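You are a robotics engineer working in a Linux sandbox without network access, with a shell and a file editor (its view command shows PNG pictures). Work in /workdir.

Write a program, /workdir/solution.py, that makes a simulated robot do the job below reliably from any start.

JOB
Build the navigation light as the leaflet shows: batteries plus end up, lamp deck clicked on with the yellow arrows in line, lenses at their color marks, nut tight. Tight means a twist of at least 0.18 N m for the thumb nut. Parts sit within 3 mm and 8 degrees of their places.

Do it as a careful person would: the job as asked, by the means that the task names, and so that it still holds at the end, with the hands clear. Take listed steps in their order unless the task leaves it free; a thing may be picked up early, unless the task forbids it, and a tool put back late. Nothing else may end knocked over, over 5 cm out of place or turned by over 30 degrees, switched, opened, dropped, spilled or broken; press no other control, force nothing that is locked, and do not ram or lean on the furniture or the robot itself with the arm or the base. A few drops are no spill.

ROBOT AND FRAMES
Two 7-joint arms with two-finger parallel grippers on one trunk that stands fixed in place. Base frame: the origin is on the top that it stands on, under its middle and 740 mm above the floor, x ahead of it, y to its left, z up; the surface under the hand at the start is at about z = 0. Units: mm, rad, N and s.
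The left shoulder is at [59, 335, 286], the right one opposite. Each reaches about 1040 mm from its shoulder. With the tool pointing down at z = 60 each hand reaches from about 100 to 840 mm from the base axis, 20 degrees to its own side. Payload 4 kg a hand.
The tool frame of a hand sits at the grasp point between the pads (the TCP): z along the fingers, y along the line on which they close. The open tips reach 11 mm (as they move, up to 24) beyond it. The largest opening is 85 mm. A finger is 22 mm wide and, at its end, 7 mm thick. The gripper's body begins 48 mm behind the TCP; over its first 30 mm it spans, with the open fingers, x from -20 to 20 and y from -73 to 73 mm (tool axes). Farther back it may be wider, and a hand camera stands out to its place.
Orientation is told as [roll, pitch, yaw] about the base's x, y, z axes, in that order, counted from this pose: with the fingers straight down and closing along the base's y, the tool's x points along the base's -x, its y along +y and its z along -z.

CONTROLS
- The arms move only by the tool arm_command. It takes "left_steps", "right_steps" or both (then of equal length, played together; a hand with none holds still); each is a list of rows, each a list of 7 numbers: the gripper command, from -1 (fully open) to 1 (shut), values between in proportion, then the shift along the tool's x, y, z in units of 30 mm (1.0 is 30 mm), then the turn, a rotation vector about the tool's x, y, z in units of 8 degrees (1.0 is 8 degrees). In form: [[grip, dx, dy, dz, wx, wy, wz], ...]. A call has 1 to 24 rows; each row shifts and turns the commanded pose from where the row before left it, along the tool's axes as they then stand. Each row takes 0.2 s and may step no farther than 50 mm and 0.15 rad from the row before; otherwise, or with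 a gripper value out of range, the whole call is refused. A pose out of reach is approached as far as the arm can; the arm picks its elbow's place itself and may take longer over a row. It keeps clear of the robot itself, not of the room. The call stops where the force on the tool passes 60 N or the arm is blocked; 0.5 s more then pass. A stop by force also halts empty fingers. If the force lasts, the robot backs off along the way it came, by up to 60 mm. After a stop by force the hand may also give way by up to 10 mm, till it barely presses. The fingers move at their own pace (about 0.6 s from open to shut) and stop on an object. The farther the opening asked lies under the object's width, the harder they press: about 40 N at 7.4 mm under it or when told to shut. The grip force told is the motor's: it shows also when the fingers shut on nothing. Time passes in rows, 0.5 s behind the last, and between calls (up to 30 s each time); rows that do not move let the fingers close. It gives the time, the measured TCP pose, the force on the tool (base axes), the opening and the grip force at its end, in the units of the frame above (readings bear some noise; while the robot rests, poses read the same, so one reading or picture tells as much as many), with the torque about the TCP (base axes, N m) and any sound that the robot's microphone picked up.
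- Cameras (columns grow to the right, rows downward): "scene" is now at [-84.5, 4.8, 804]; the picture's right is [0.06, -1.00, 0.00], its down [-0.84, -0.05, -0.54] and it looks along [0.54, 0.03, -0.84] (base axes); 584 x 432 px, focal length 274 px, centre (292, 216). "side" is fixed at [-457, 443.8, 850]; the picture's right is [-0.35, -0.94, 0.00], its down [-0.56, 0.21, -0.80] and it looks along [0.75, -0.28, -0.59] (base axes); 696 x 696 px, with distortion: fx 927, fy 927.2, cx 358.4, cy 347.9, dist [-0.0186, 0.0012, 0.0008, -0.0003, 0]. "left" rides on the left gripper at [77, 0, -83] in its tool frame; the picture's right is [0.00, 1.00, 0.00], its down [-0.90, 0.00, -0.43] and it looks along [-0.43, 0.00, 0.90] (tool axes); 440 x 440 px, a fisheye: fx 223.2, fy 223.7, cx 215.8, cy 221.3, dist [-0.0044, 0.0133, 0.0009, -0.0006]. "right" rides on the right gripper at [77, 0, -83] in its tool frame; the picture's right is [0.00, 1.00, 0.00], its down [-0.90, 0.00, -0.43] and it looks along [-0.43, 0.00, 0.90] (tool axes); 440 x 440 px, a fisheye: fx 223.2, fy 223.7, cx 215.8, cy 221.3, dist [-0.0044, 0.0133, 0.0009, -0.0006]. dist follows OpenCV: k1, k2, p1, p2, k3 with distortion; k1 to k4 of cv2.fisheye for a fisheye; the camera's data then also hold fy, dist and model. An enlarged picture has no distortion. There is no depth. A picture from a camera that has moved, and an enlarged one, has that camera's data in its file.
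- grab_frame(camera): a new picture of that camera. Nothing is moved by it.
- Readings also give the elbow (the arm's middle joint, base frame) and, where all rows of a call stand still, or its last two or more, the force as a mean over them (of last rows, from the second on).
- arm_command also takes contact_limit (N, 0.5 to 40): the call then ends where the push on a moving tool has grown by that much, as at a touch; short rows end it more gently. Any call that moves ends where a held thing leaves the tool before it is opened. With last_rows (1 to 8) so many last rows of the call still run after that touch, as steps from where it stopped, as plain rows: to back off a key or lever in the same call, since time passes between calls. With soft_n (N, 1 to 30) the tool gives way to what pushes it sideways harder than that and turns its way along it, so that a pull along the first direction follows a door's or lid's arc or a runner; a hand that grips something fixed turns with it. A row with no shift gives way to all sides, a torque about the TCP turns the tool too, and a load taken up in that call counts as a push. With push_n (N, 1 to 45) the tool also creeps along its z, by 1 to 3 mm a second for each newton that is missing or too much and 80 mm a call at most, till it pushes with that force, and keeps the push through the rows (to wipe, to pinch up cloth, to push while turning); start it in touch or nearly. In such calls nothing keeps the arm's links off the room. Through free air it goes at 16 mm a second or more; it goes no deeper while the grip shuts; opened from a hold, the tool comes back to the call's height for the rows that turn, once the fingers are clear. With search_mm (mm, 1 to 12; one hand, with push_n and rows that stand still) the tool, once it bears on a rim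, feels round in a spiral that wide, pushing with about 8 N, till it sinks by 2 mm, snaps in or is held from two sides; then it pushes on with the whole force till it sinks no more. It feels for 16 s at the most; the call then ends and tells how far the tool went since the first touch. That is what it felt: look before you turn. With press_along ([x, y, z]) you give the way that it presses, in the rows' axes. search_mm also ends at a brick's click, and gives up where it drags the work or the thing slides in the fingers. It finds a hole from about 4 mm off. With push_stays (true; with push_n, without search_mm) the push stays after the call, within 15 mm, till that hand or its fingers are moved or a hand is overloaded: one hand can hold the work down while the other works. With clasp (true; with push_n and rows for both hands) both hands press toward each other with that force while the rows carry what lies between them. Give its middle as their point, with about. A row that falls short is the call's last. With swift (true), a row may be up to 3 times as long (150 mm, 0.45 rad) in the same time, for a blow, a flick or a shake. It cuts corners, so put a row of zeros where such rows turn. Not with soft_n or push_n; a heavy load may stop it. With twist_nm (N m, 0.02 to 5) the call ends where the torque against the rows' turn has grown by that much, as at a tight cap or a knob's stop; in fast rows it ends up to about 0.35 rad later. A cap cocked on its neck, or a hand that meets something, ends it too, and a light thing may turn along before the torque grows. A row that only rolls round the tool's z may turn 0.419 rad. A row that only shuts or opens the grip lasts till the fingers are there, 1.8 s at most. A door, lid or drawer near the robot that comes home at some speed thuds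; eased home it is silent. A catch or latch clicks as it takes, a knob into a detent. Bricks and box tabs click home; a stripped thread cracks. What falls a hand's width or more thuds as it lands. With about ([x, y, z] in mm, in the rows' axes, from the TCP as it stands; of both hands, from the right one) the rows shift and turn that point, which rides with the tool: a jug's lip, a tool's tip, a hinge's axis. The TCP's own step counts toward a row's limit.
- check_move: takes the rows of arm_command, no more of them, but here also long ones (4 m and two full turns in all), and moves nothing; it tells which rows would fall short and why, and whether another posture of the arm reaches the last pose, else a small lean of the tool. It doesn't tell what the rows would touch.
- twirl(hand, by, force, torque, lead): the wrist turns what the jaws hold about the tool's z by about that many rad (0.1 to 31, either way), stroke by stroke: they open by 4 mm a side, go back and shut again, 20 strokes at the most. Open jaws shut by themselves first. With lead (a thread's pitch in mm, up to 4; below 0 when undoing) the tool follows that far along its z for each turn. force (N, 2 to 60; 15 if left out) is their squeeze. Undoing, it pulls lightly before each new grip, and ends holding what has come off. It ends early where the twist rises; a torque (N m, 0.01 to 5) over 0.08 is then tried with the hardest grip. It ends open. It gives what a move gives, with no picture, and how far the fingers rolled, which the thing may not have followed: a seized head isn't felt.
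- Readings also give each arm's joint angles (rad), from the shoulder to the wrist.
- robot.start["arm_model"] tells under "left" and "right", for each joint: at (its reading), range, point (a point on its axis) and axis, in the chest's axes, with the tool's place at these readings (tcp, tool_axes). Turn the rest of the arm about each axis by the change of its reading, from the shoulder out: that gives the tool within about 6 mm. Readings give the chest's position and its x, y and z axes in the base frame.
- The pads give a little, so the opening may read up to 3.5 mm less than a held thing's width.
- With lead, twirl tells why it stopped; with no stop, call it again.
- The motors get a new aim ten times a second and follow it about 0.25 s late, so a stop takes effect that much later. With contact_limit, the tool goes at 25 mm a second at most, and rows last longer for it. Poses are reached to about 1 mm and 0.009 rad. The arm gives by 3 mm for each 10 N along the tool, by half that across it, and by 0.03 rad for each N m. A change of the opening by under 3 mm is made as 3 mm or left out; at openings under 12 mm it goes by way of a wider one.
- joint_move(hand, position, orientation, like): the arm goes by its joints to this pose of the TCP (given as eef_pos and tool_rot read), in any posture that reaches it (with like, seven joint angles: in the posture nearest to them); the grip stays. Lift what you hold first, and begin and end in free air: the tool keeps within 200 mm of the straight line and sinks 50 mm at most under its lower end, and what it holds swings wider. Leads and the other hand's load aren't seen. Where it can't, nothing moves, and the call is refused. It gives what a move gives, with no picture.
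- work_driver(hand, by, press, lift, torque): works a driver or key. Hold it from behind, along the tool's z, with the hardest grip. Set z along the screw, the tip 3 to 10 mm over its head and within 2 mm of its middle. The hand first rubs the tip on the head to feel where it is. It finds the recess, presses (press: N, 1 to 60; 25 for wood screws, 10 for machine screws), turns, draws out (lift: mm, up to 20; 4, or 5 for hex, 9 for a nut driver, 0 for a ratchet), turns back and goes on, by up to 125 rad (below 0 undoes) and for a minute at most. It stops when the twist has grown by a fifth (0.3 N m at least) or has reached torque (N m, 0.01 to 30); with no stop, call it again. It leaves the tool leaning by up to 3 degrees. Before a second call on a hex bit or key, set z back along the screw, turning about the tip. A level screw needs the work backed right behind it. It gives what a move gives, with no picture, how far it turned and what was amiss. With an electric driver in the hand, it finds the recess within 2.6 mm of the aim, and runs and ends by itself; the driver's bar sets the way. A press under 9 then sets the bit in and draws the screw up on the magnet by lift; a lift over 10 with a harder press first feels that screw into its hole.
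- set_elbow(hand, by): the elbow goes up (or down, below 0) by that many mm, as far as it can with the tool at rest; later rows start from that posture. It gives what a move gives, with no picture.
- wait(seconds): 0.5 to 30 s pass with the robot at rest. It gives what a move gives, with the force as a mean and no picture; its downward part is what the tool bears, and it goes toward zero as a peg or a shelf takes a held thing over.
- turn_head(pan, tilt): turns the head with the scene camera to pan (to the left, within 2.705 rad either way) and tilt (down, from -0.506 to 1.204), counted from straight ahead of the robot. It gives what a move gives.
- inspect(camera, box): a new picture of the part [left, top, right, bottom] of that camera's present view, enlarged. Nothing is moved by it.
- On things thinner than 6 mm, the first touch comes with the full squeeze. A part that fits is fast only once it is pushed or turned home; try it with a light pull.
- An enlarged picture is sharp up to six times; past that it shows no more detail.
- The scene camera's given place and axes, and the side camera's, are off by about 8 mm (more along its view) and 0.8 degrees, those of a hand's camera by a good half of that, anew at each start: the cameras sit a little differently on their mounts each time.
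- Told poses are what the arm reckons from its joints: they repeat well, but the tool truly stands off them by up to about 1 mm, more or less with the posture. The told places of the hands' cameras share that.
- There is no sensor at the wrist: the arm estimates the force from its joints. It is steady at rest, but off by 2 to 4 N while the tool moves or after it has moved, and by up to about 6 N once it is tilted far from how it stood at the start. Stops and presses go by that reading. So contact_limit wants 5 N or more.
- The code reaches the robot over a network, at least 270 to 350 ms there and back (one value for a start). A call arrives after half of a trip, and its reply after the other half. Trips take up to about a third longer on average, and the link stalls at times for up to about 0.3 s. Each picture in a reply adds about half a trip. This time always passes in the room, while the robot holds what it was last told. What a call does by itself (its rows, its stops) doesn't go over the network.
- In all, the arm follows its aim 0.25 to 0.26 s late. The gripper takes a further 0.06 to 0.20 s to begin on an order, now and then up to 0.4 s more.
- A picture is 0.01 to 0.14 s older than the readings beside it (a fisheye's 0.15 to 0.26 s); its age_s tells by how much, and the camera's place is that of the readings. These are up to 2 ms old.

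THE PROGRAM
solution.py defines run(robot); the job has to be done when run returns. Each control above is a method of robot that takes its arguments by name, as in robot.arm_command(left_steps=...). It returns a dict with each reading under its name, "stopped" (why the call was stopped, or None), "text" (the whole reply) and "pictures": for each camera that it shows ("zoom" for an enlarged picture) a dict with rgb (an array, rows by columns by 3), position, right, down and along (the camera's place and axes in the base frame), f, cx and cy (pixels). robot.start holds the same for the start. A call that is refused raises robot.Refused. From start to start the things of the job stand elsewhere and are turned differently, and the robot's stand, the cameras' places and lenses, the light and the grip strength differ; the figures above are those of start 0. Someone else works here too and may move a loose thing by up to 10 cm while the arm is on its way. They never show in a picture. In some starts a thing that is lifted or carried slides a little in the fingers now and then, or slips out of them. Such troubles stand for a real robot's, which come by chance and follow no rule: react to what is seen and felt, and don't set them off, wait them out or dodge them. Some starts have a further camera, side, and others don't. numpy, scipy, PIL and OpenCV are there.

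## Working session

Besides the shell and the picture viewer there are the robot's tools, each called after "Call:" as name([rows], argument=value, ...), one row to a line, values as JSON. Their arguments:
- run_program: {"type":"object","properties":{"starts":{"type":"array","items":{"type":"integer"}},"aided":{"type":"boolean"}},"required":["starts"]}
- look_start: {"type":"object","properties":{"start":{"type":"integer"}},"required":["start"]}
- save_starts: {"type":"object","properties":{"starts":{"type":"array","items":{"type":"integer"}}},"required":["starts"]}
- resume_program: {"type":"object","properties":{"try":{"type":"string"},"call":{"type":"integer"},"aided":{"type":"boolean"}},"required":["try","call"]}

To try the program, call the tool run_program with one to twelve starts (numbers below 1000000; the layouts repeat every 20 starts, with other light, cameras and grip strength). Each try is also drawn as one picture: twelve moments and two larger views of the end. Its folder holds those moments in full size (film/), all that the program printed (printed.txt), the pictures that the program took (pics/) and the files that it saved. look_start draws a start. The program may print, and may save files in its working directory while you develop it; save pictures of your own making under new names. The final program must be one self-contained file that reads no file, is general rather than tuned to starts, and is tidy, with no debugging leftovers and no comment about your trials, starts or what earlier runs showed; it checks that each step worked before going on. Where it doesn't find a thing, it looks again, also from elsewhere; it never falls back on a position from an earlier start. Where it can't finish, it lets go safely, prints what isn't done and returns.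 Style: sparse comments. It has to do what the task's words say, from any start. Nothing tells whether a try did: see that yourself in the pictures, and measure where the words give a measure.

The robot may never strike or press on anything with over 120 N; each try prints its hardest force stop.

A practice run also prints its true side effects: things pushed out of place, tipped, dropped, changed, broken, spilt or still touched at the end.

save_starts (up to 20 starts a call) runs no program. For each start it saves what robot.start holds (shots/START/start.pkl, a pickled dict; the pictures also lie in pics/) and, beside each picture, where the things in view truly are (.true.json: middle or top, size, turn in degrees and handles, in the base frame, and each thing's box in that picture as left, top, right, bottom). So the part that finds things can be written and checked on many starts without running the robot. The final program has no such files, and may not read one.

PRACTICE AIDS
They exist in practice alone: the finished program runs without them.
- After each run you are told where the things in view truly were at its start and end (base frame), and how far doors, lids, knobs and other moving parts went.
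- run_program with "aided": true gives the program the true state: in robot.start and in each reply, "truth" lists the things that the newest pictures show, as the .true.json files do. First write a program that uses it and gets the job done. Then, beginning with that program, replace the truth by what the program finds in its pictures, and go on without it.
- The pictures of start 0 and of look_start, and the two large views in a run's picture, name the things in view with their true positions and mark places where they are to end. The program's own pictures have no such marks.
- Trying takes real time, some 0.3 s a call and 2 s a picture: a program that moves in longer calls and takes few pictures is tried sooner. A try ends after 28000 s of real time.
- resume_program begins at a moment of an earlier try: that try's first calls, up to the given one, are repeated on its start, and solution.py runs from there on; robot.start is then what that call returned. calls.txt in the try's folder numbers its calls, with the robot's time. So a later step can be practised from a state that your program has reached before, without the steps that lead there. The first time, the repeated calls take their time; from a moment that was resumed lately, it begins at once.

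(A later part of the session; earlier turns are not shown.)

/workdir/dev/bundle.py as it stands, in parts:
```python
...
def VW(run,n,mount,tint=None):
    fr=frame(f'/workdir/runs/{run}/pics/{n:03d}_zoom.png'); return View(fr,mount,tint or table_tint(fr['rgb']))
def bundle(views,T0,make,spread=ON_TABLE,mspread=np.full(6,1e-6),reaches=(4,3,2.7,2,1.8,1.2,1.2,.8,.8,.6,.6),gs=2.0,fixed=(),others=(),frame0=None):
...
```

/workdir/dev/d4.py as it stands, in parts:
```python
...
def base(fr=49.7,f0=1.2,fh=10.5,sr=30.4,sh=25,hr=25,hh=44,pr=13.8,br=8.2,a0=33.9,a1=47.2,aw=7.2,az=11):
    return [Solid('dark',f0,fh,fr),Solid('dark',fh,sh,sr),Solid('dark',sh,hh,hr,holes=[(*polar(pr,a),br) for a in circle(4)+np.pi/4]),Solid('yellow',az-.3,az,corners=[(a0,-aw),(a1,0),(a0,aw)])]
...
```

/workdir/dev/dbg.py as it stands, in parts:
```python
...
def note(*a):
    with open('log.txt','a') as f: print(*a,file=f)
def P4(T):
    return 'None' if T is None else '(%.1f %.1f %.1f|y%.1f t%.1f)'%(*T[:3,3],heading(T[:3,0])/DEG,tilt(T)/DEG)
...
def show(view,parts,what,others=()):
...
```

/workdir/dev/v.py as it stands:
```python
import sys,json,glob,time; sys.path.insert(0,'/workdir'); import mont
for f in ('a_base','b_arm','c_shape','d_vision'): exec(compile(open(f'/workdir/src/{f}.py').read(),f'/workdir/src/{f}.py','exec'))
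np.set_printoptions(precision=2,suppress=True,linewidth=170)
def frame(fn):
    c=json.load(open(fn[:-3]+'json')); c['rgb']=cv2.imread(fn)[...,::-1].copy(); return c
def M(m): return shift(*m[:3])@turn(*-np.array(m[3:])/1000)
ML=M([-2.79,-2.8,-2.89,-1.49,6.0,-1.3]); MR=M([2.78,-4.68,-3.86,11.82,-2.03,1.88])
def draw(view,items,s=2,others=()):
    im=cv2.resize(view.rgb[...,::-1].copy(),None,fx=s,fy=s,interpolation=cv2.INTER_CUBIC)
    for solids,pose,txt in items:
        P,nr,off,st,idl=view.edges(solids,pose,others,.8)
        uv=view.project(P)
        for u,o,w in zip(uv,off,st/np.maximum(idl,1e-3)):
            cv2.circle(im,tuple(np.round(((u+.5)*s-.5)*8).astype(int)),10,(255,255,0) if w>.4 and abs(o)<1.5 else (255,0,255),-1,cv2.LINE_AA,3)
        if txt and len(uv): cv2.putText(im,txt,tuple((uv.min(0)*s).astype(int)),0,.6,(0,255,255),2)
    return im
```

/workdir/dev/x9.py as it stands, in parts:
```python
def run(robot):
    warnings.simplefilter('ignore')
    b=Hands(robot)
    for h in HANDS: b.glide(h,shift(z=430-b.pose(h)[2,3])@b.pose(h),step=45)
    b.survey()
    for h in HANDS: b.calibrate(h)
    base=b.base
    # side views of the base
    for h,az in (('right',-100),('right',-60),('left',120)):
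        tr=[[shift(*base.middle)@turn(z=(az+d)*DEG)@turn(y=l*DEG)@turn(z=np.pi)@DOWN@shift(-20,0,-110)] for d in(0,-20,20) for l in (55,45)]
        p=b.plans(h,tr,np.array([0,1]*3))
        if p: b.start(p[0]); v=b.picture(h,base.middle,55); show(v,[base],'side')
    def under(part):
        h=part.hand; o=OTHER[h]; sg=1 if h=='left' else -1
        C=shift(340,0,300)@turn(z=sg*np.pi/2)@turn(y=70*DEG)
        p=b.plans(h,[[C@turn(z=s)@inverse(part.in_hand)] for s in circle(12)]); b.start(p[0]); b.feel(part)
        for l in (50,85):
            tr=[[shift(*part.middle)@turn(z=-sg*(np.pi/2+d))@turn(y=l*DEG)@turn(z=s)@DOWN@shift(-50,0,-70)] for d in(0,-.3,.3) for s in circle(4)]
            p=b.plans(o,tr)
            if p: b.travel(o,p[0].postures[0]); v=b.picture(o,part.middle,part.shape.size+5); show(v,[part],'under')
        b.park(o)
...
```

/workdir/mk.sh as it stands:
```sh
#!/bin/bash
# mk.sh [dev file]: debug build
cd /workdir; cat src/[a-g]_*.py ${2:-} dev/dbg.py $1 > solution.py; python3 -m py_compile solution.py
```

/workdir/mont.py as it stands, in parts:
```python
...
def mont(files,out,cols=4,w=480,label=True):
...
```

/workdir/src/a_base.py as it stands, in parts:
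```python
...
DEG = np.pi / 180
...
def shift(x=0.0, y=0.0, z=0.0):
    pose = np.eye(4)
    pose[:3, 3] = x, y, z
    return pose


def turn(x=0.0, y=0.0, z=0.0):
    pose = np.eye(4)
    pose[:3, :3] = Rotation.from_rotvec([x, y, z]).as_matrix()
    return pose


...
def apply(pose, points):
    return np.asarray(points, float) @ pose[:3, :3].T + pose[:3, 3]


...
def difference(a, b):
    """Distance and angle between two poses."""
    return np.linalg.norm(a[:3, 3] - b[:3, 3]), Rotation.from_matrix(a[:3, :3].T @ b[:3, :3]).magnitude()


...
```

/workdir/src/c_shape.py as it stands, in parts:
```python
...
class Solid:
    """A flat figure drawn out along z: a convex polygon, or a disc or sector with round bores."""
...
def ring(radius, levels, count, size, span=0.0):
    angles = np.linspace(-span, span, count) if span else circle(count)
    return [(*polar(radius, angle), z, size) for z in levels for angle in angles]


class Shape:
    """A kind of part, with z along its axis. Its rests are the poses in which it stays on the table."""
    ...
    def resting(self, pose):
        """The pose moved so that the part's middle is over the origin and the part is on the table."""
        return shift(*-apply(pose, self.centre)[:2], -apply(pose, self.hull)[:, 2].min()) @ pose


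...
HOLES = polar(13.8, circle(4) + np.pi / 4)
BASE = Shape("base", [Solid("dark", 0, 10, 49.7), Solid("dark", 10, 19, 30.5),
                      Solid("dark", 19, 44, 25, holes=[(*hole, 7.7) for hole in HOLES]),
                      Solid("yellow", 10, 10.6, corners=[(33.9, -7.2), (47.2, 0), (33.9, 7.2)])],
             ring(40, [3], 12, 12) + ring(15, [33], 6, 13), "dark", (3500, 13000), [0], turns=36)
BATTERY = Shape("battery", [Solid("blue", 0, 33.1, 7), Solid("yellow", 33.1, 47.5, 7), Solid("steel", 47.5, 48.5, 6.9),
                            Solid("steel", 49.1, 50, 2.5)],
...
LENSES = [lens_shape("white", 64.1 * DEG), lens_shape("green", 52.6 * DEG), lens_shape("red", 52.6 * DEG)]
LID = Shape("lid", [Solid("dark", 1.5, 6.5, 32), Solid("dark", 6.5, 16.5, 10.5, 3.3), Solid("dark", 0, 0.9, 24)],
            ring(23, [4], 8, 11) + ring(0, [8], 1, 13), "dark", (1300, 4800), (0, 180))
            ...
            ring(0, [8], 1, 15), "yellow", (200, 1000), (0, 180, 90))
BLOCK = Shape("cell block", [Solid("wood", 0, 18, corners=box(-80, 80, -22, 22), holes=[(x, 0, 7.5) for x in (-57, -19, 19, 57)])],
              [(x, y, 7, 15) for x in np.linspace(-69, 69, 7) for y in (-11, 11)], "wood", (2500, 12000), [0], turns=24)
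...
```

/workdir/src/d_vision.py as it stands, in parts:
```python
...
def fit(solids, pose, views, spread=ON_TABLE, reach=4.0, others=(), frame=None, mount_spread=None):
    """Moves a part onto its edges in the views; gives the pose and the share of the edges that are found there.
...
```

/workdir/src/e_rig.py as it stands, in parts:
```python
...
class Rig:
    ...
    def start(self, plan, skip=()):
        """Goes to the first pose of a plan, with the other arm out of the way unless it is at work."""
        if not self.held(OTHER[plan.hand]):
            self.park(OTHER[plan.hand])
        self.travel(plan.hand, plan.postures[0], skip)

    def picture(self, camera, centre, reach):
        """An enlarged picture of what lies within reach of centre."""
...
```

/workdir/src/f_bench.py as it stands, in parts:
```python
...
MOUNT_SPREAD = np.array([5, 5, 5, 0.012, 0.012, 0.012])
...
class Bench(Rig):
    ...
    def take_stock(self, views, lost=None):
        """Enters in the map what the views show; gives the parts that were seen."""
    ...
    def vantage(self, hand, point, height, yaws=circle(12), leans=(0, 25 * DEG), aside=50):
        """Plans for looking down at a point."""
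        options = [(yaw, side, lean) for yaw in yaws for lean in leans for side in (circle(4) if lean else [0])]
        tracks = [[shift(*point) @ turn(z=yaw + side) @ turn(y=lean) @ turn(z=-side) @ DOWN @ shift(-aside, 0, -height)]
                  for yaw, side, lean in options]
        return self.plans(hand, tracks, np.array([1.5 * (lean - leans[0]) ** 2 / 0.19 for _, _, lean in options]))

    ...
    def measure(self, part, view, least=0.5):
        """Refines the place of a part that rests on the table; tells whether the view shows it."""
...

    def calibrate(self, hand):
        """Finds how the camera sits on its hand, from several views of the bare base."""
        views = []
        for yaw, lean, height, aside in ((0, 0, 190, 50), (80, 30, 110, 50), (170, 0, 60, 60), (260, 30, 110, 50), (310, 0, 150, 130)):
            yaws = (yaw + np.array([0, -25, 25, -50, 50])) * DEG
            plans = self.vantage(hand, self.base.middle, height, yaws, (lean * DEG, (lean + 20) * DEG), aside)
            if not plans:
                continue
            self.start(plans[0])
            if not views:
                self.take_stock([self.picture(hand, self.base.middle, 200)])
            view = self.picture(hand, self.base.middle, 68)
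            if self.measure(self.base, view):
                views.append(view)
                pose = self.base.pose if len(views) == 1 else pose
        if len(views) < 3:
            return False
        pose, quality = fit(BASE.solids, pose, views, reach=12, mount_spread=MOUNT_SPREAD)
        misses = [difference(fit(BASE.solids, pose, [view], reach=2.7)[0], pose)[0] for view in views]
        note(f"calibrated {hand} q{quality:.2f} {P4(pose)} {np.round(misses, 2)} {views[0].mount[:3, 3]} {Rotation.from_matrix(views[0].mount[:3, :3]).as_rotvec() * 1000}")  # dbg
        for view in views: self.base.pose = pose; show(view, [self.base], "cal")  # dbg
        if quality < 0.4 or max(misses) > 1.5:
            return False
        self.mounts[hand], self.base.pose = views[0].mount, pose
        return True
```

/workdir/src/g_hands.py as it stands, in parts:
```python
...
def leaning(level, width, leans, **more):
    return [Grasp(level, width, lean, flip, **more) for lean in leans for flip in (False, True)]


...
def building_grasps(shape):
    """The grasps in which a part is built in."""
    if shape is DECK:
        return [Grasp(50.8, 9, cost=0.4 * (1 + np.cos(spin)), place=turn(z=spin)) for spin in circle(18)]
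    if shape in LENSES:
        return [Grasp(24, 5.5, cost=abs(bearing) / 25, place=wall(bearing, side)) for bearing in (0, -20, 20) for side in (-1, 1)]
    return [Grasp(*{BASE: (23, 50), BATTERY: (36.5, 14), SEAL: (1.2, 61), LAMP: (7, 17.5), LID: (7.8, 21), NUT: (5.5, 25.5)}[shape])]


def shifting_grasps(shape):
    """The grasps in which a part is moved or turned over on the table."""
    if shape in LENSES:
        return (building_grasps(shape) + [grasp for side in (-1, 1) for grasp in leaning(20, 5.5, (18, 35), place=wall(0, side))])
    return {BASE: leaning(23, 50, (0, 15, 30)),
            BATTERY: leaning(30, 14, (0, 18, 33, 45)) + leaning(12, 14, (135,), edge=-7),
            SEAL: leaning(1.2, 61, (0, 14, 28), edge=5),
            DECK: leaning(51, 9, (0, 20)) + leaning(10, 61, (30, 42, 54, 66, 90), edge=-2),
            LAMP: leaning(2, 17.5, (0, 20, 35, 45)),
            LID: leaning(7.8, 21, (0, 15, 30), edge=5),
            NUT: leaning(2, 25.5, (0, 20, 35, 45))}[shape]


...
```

View /workdir/m.png

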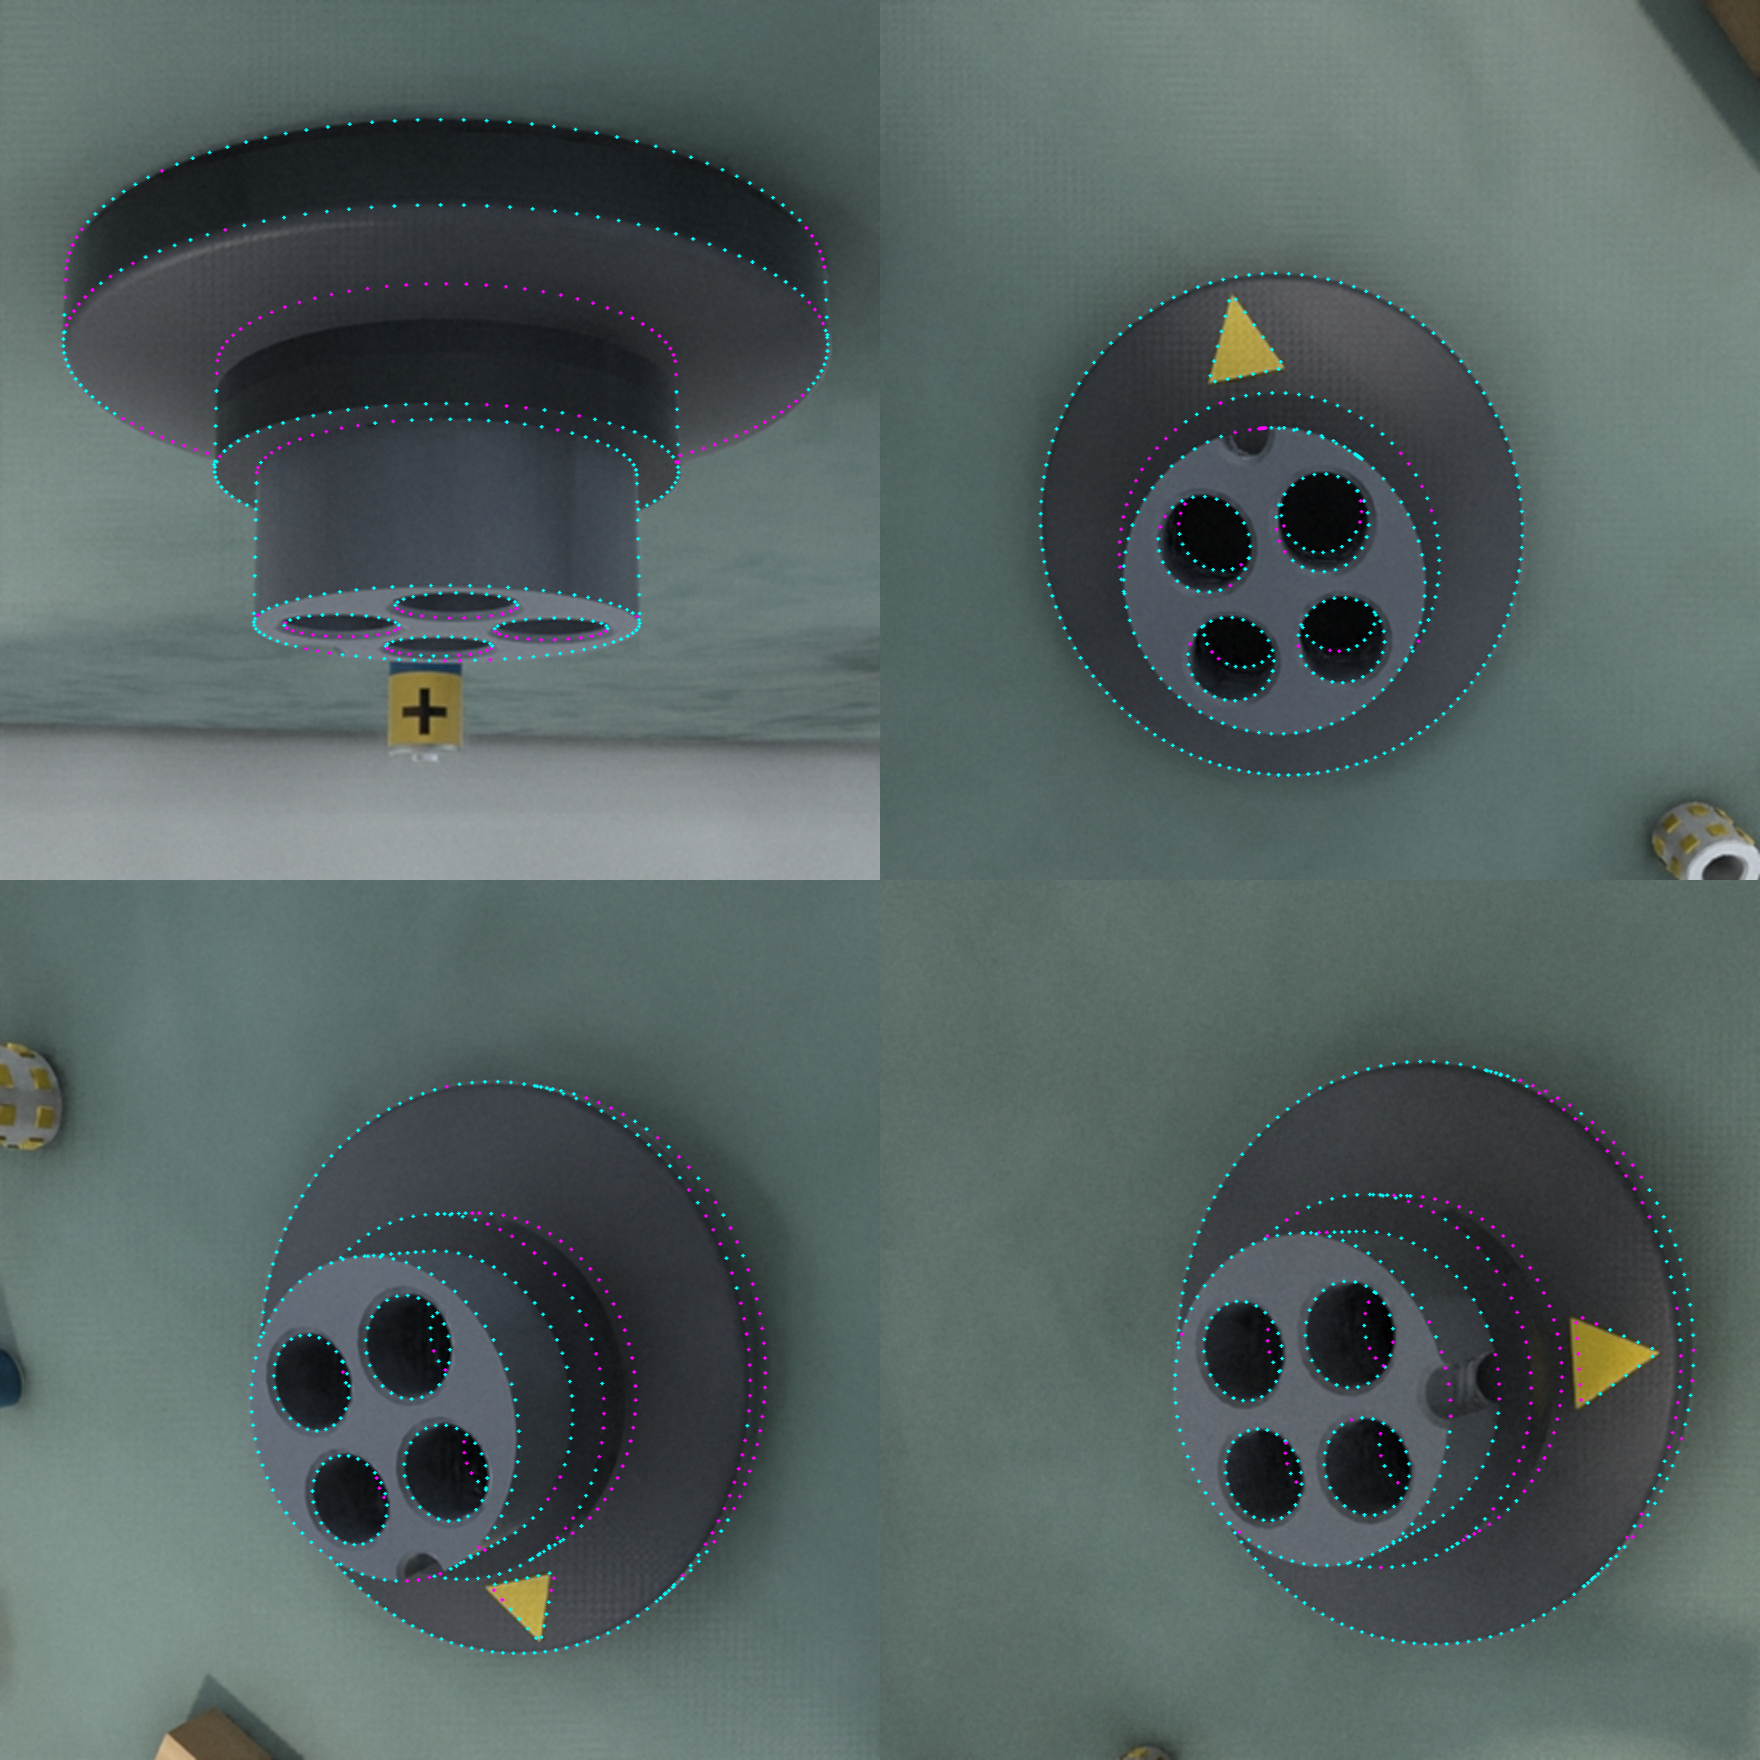

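```bash
cd /workdir; cat > dev/d5.py <<'E'
from bundle import *
R='011_start2'
mr=shift(2.36,-4.01,-4.75)@turn(-.0107,.00328,.00298); ml=shift(-2.64,-2.2,-3.77)@turn(.00158,-.00787,.00267)
def lid(r=32,l=2,h=5,hr=11.5,h0=9,hh=16.4,b=3.6): return [Solid('dark',l,h,r),Solid('dark',h0,hh,hr,b)]
a,T,m=bundle([VW(R,n,ml) for n in(58,61,65,68)],shift(283.8,-175,-.4),lid,fixed=('hh',),gs=3)
b,T,m=bundle([VW('005_start2',n,mr) for n in(33,36)],shift(285,-175,1.2),lid,fixed=('hh',),gs=3)
def nut(r=12.7,l=4,h=15,b=3.1): return [Solid("yellow",l,h,r,b)]
c,T,m=bundle([VW('005_start2',n,mr) for n in(38,41)],shift(426.4,-258,1.2),nut,gs=3)
mont.mont([a[0],b[0],b[1],c[1]],'/workdir/m.png',2,880)
E
cd dev; python3 d5.py
```

```text
Traceback (most recent call last):
  File "/workdir/dev/d5.py", line 5, in <module>
    a,T,m=bundle([VW(R,n,ml) for n in(58,61,65,68)],shift(283.8,-175,-.4),lid,fixed=('hh',),gs=3)
          ~~~~~~^^^^^^^^^^^^^^^^^^^^^^^^^^^^^^^^^^^^^^^^^^^^^^^^^^^^^^^^^^^^^^^^^^^^^^^^^^^^^^^^^
  File "/workdir/dev/bundle.py", line 33, in bundle
    E2=pts(g2,eye,rec)[1] if e[12:].any() else E
       ~~~^^^^^^^^^^^^
  File "/workdir/dev/bundle.py", line 20, in pts
    try: S=make(**g); E=np.vstack([s.edges(eye) for s in S])
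                                   ~~~~~~~^^^^^
  File "/workdir/src/c_shape.py", line 65, in edges
    rows += [[(*post, z, 0, 0, 1) for z in self.low + spaced(self.high - self.low) * (self.high - self.low)]
                                                      ~~~~~~^^^^^^^^^^^^^^^^^^^^^^
  File "/workdir/dev/bundle.py", line 18, in sp
    r=next(it) if it else old(l); out.append(r); return r
      ~~~~^^^^
StopIteration
```

View /workdir/m.png

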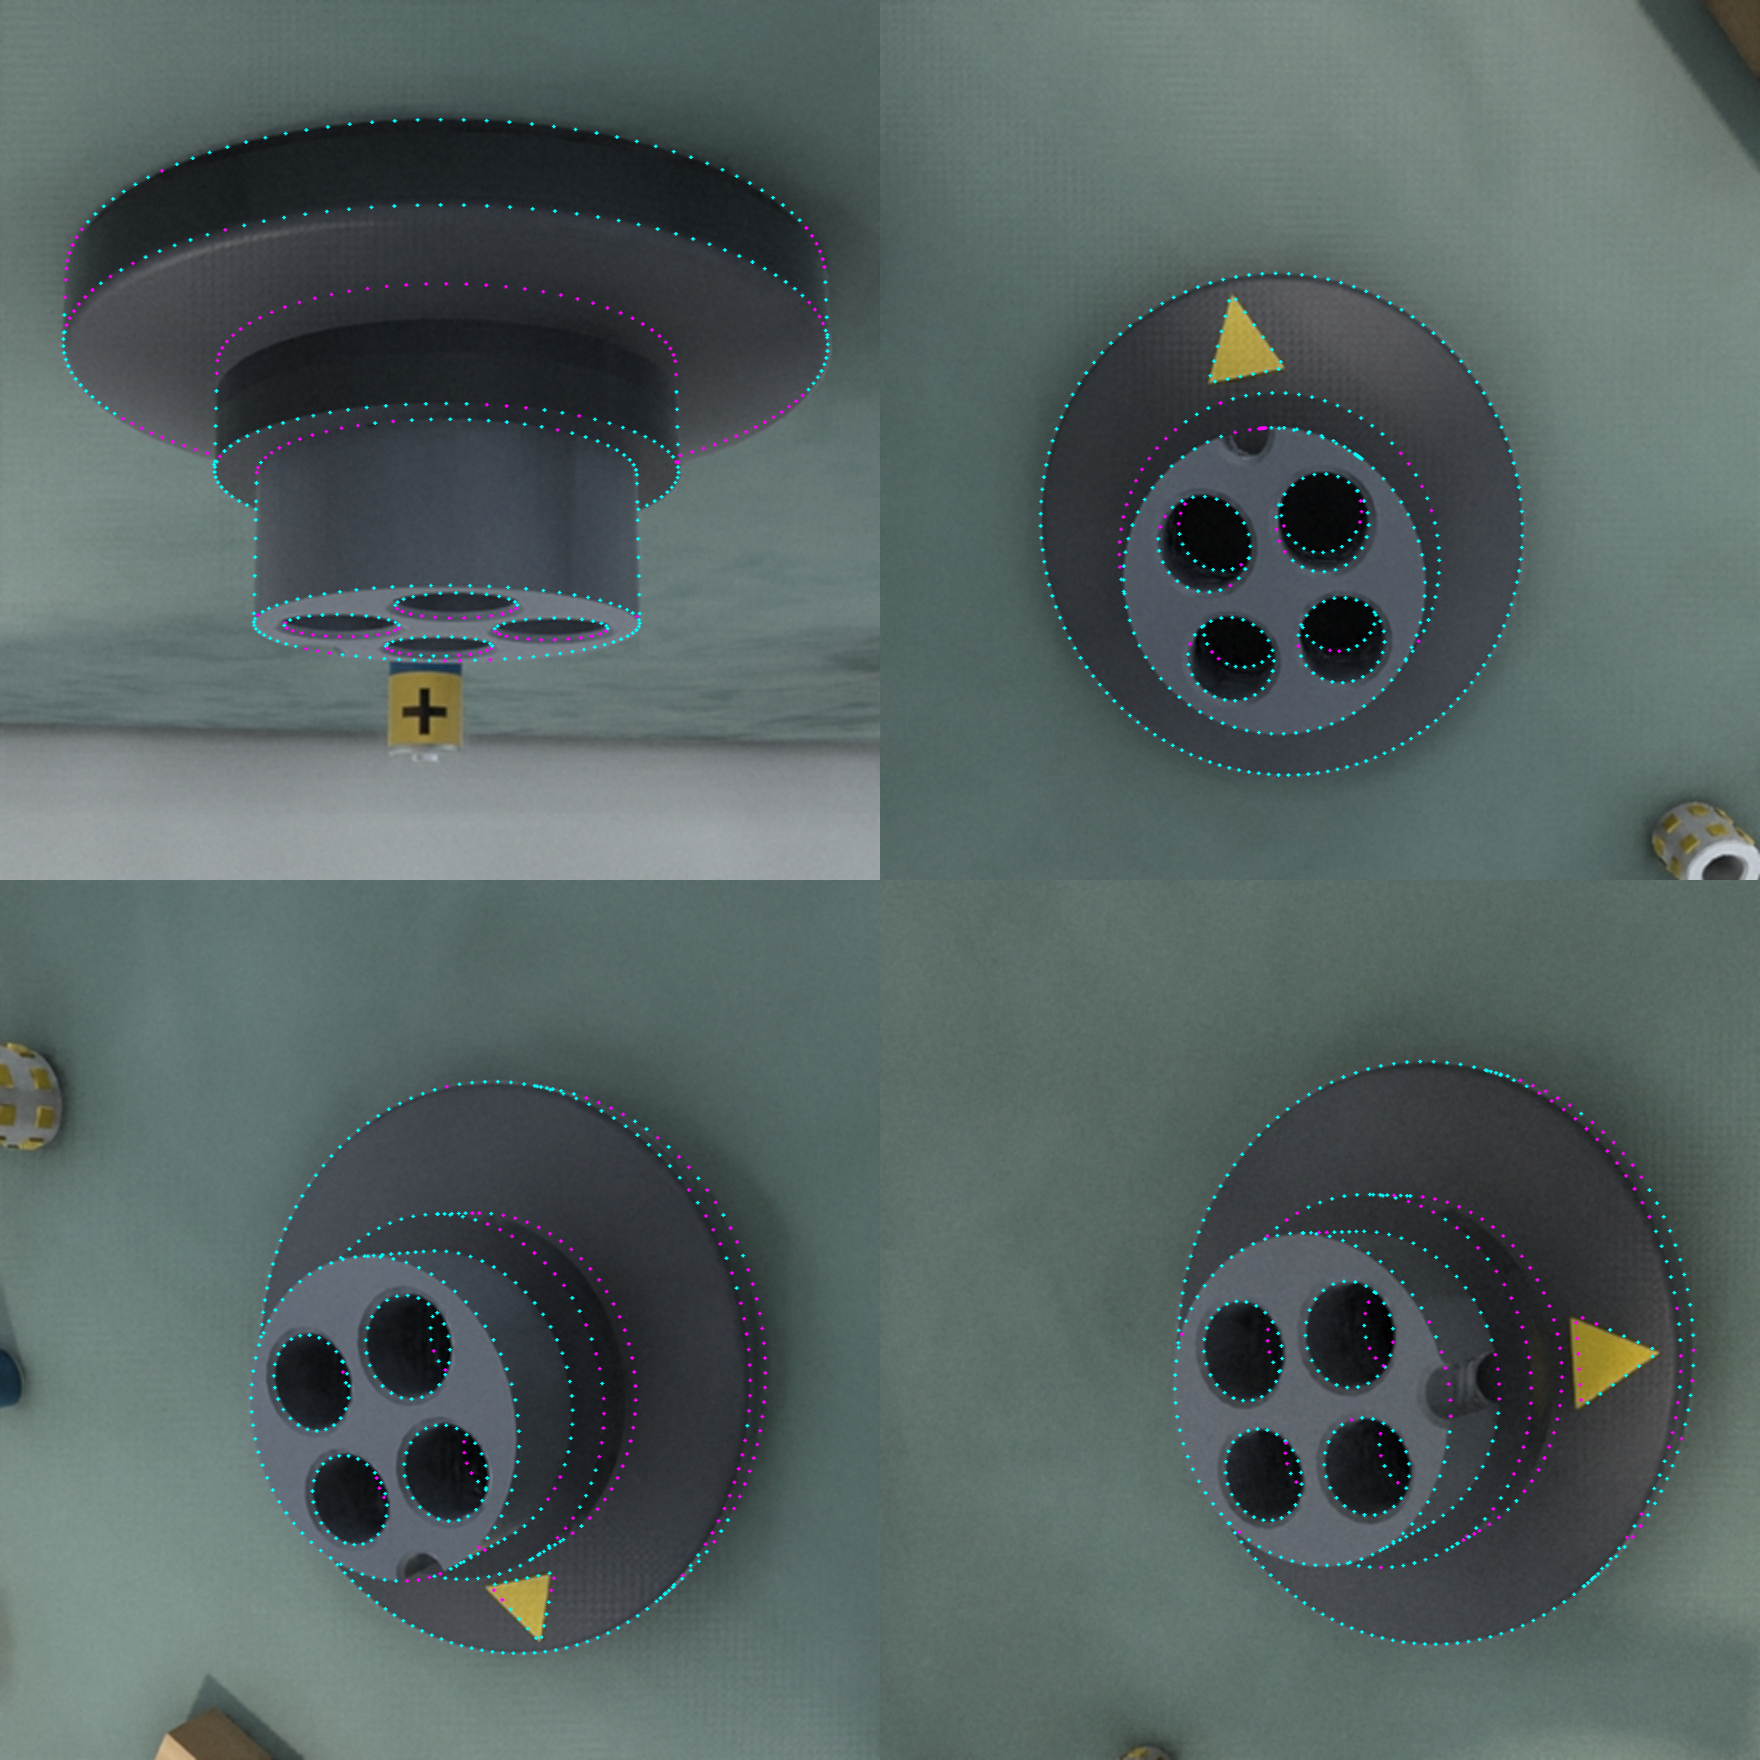

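```bash
cd /workdir/dev; sed -i 's/r=next(it) if it else old(l)/r=next(it,np.array([.5])) if it else old(l)/' bundle.py; sed -i 's/l=2,h=5,/l=1.5,h=5.1,/' d5.py; python3 d5.py
```

```text
r=31.73±0.16 l=1.27±1.88 h=5.40±0.80 hr=11.13±0.22 h0=7.72±1.04 hh=16.40±0.00 b=3.53±0.38
  pos [ 283.82 -175.91   -0.4 ] yaw 0.0 tilt 0.0 mount [-2.64 -2.2  -3.77] [ 1.58 -7.87  2.67]
r=31.56±0.12 l=0.06±0.94 h=5.49±0.37 hr=11.01±0.19 h0=7.54±0.74 hh=16.40±0.00 b=3.50±0.25
  pos [ 285.54 -175.45    1.2 ] yaw 0.0 tilt 0.0 mount [ 2.36 -4.01 -4.75] [-10.7    3.28   2.98]
r=12.79±0.14 l=4.26±0.52 h=13.73±0.40 b=3.96±0.37
  pos [ 426.93 -258.23    1.2 ] yaw -0.0 tilt 0.0 mount [ 2.36 -4.01 -4.75] [-10.7    3.28   2.98]
```

View /workdir/m.png

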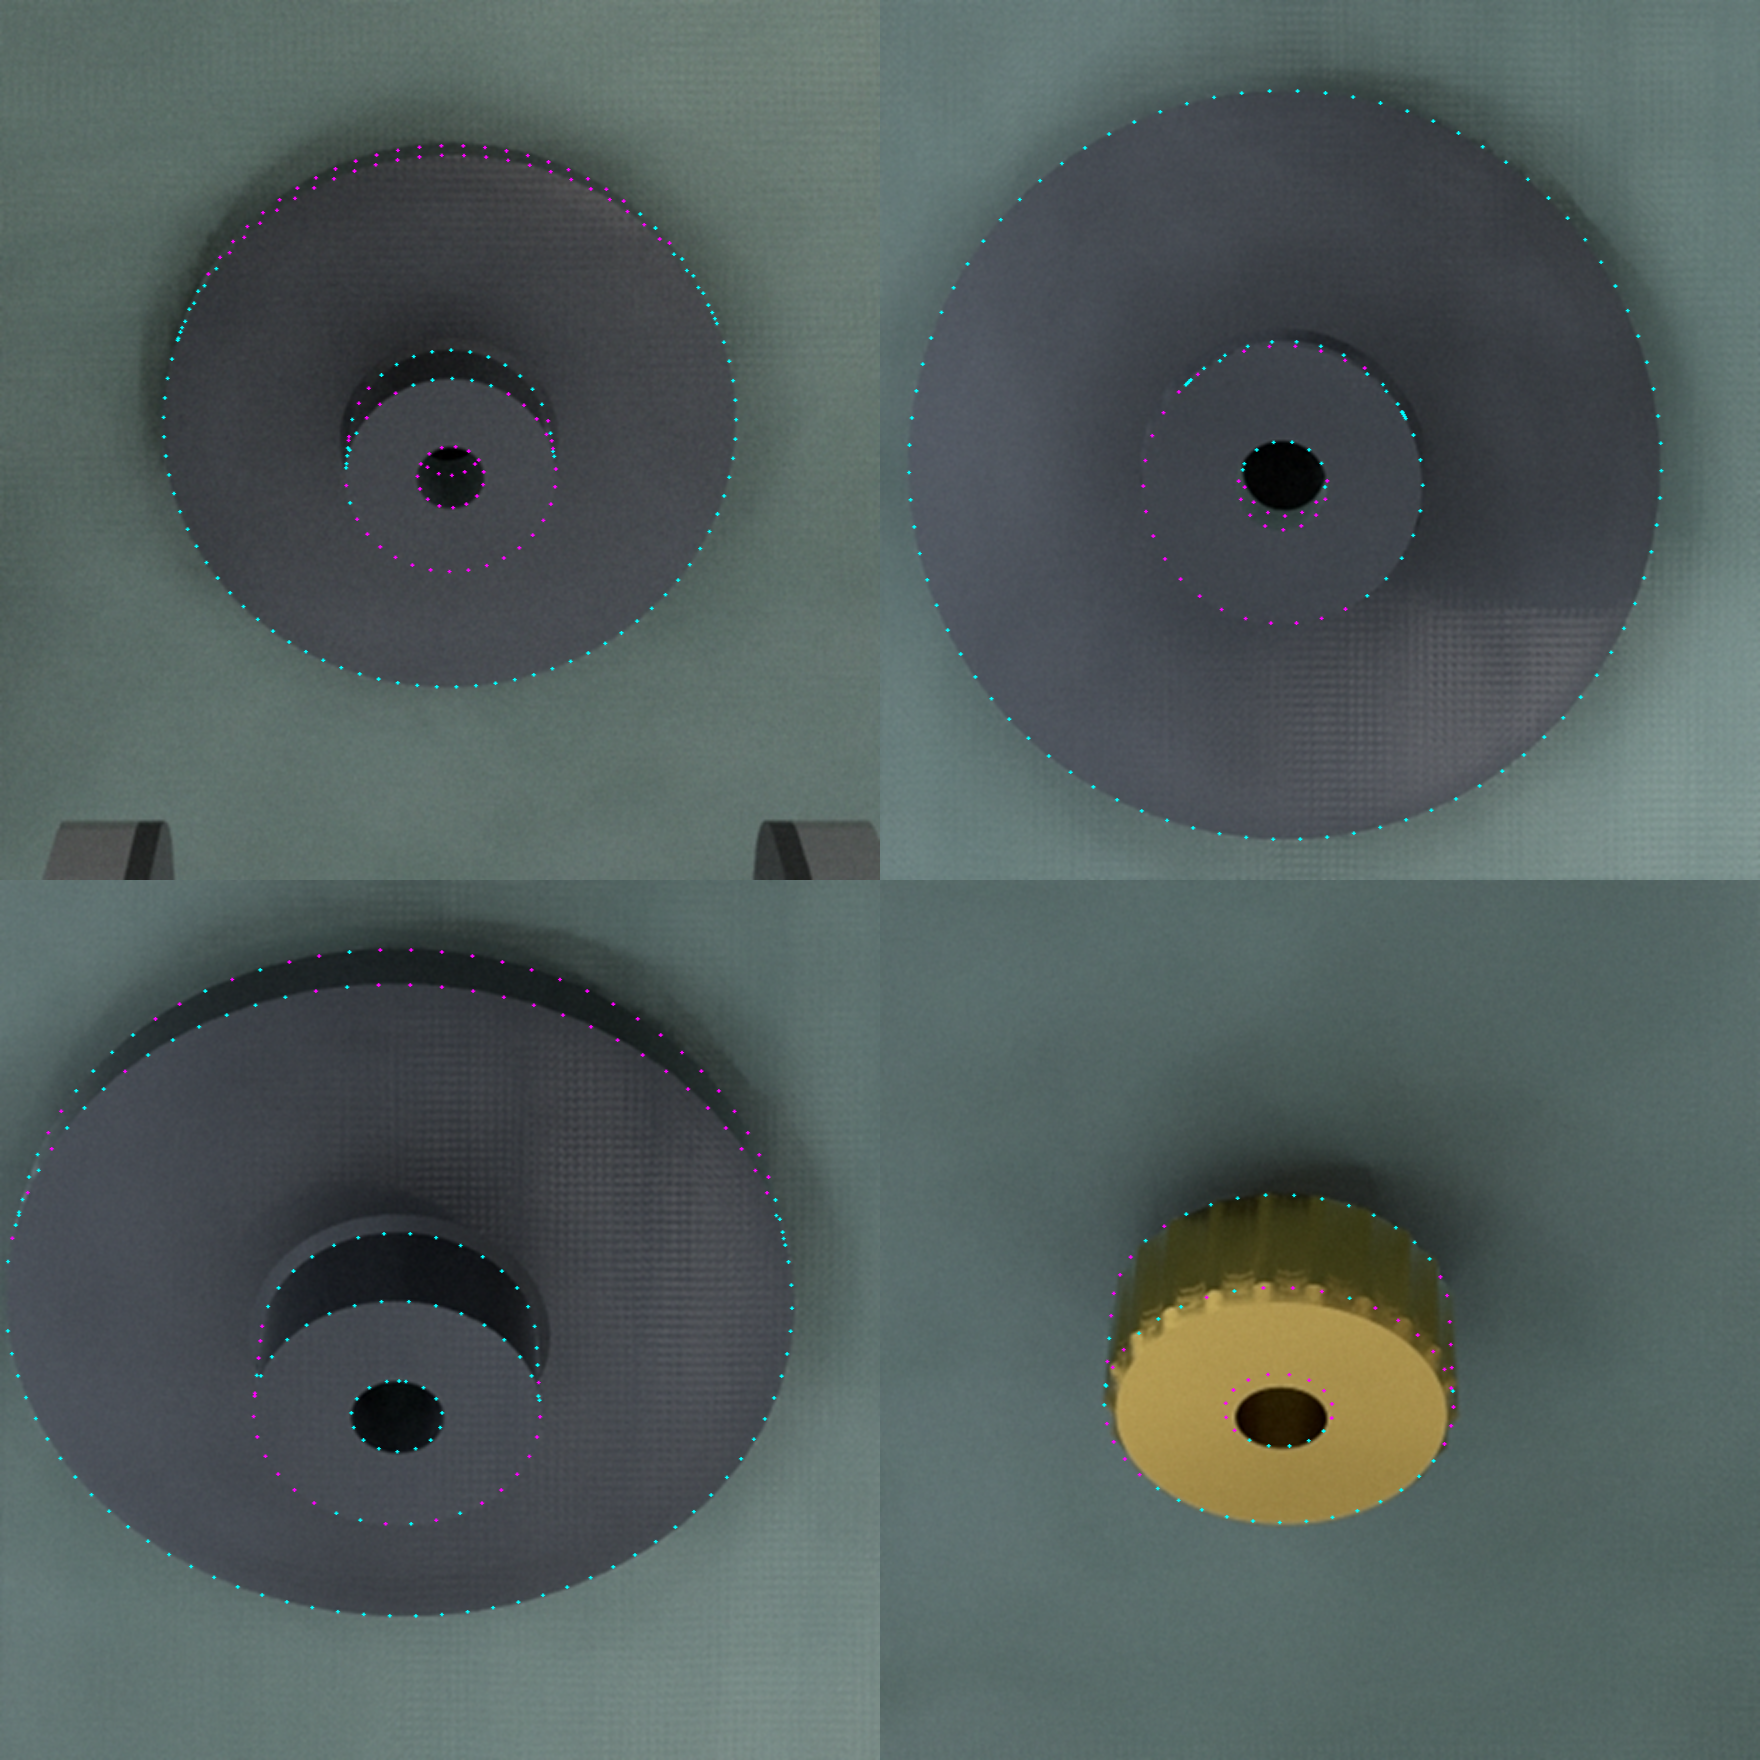

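```bash
cd /workdir; python3 - <<'E'
import re
p='src/c_shape.py'; s=open(p).read()
old=s[s.index('BASE = Shape('):s.index('BATTERY = Shape(')]
s=s.replace(old,'''BASE = Shape("base", [Solid("dark", 0.5, 10, 49.9), Solid("dark", 15.8, 24.2, 30.5),
                      Solid("dark", 24.2, 44, 25.1, holes=[(*hole, 7.5) for hole in HOLES]),
                      Solid("yellow", 12.4, 12.9, corners=[(34.3, -7.2), (47.2, 0), (34.3, 7.2)])],
             ring(40, [3], 12, 12) + ring(15, [33], 6, 13), "dark", (3500, 13000), [0], turns=36)
''')
old=s[s.index('LID = Shape('):s.index('BLOCK = Shape(')]
s=s.replace(old,'''LID = Shape("lid", [Solid("dark", 0, 5.5, 31.6), Solid("dark", 7.6, 16.4, 11.05, 3.5)],
            ring(23, [4], 8, 11) + ring(0, [8], 1, 13), "dark", (1300, 4800), (0, 180))
NUT = Shape("thumb nut", [Solid("yellow", 4.3, 13.8, 12.8), Solid("yellow", 14.4, 15, 12, 3.3), Solid("yellow", 0, 4.3, 7, 3.3)],
            ring(0, [8], 1, 15), "yellow", (200, 1000), (0, 180, 90))
''')
s=s.replace('''        return shift(*-apply(pose, self.centre)[:2], -apply(pose, self.hull)[:, 2].min()) @ pose''','''        lowest = apply(pose, self.hull)[:, 2].min() if pose[2, 2] < 1 else 0
        return shift(*-apply(pose, self.centre)[:2], -lowest) @ pose''')
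open(p,'w').write(s)
p='src/f_bench.py'; s=open(p).read()
old=s[s.index('    def calibrate('):]
s=s.replace(old,'''    def calibrate(self, hand):
        """Finds how the camera sits on its hand, from several views of the bare base."""
        views = []
        for yaw, height, aside in ((0, 190, 50), (80, 70, 10), (170, 60, 70), (260, 110, 20), (310, 150, 130)):
            yaws = (yaw + np.array([0, -25, 25, -50, 50])) * DEG
            plans = self.vantage(hand, self.base.middle, height, yaws, (0, 20 * DEG, 40 * DEG), aside)
            if not plans:
                continue
            self.start(plans[0])
            if not views:
                self.take_stock([self.picture(hand, self.base.middle, 200)])
            views.append(self.picture(hand, self.base.middle, 68))
            if len(views) == 1 and not self.measure(self.base, views[0]):
                return False
        if len(views) < 3:
            return False
        pose, quality = fit(BASE.solids, self.base.pose, views, reach=12, mount_spread=MOUNT_SPREAD)
        fits = [fit(BASE.solids, pose, [view], reach=1.8) for view in views]
        note(f"calibrated {hand} q{quality:.2f} {P4(pose)} {[(round(difference(p, pose)[0], 2), round(q, 2)) for p, q in fits]} {views[0].mount[:3, 3]} {Rotation.from_matrix(views[0].mount[:3, :3]).as_rotvec() * 1000}".replace("np.float64", ""))  # dbg
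        for view in views: self.base.pose = pose; show(view, [self.base], "cal")  # dbg
        if any(difference(alone, pose)[0] > 1.2 or share < 0.6 * quality for alone, share in fits) or quality < 0.35:
            return False
        self.mounts[hand], self.base.pose = views[0].mount, pose
        return True
''')
open(p,'w').write(s)
p='src/g_hands.py'; s=open(p).read()
s=s.replace("LID: (7.8, 21)","LID: (8.3, 22)").replace("LID: leaning(7.8, 21,","LID: leaning(8.3, 22,").replace("BASE: (23, 50)","BASE: (26, 50)").replace("BASE: leaning(23, 50","BASE: leaning(26, 50")
open(p,'w').write(s)
p='dev/x9.py'; s=open(p).read()
a=s.index("    # side views"); b=s.index("    def under")
s=s[:a]+s[b:]
open(p,'w').write(s)
E
./mk.sh dev/x9.py
```

```text
(no output)
```

Call:
run_program(starts=[2], aided=true)

```text
start 2: the program crashed; ended at 163 s after 78 calls; force stops 0; side effects: none; picture: runs/012_start2/film.png
truly, at the start (base frame, mm): light base middle [284.0, 115.0, 22.0], turned -40.0 degrees; battery middle [271.0, 216.0, 25.0], turned -79.0 degrees; battery middle [543.0, 392.0, 25.0], turned -130.0 degrees; battery middle [360.0, -2.0, 25.0], turned -171.0 degrees; battery middle [255.0, -87.0, 25.0], turned 13.0 degrees; seal ring middle [444.0, -13.0, 4.0], turned 73.0 degrees; lamp ring middle [296.0, -11.0, 10.0], turned -86.0 degrees; lens segment middle [496.0, 74.0, 18.0], turned 127.0 degrees; lens segment middle [530.0, 224.0, 18.0], turned 38.0 degrees; lens segment middle [490.0, 291.0, 18.0], turned -69.0 degrees; lid middle [285.0, -175.0, 8.0], turned 19.0 degrees; lamp deck middle [167.0, -182.0, 32.0], turned -36.0 degrees; thumb nut middle [426.0, -258.0, 8.0], turned -48.0 degrees; cell block middle [420.0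, 168.0, 9.0], turned -90.0 degrees; navigation light leaflet middle [651.0, -92.0, 133.0], turned -92.0 degrees
truly, at the end (base frame, mm): light base middle [284.0, 115.0, 22.0], turned -40.0 degrees; battery middle [271.0, 216.0, 25.0], turned -79.0 degrees; battery middle [543.0, 392.0, 25.0], turned -130.0 degrees; battery middle [360.0, -2.0, 25.0], turned -171.0 degrees; battery middle [255.0, -87.0, 25.0], turned 13.0 degrees; seal ring middle [444.0, -13.0, 4.0], turned 73.0 degrees; lamp ring middle [296.0, -11.0, 10.0], turned -86.0 degrees; lens segment middle [496.0, 74.0, 18.0], turned 127.0 degrees; lens segment middle [530.0, 224.0, 18.0], turned 38.0 degrees; lens segment middle [490.0, 291.0, 18.0], turned -69.0 degrees; lid middle [289.0, -166.0, 8.0], turned 19.0 degrees; lamp deck middle [167.0, -182.0, 32.0], turned -36.0 degrees; thumb nut middle [427.0, -258.0, 8.0], turned 31.0 degrees; navigation light leaflet middle [651.0, -92.0, 133.0], turned -92.0 degrees; cell block middle [420.0, 168.0, 9.0], turned -90.0 degrees
Traceback (most recent call last):
  File "solution.py", line 1376, in run
    m=b.pick(part,lambda:b.best_move(part,building_grasps(sh),[home],False))
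  File "solution.py", line 1205, in pick
    raise Setback(f"no hand reaches the {part.name}")
<run_path>.Setback: no hand reaches the seal ring
```

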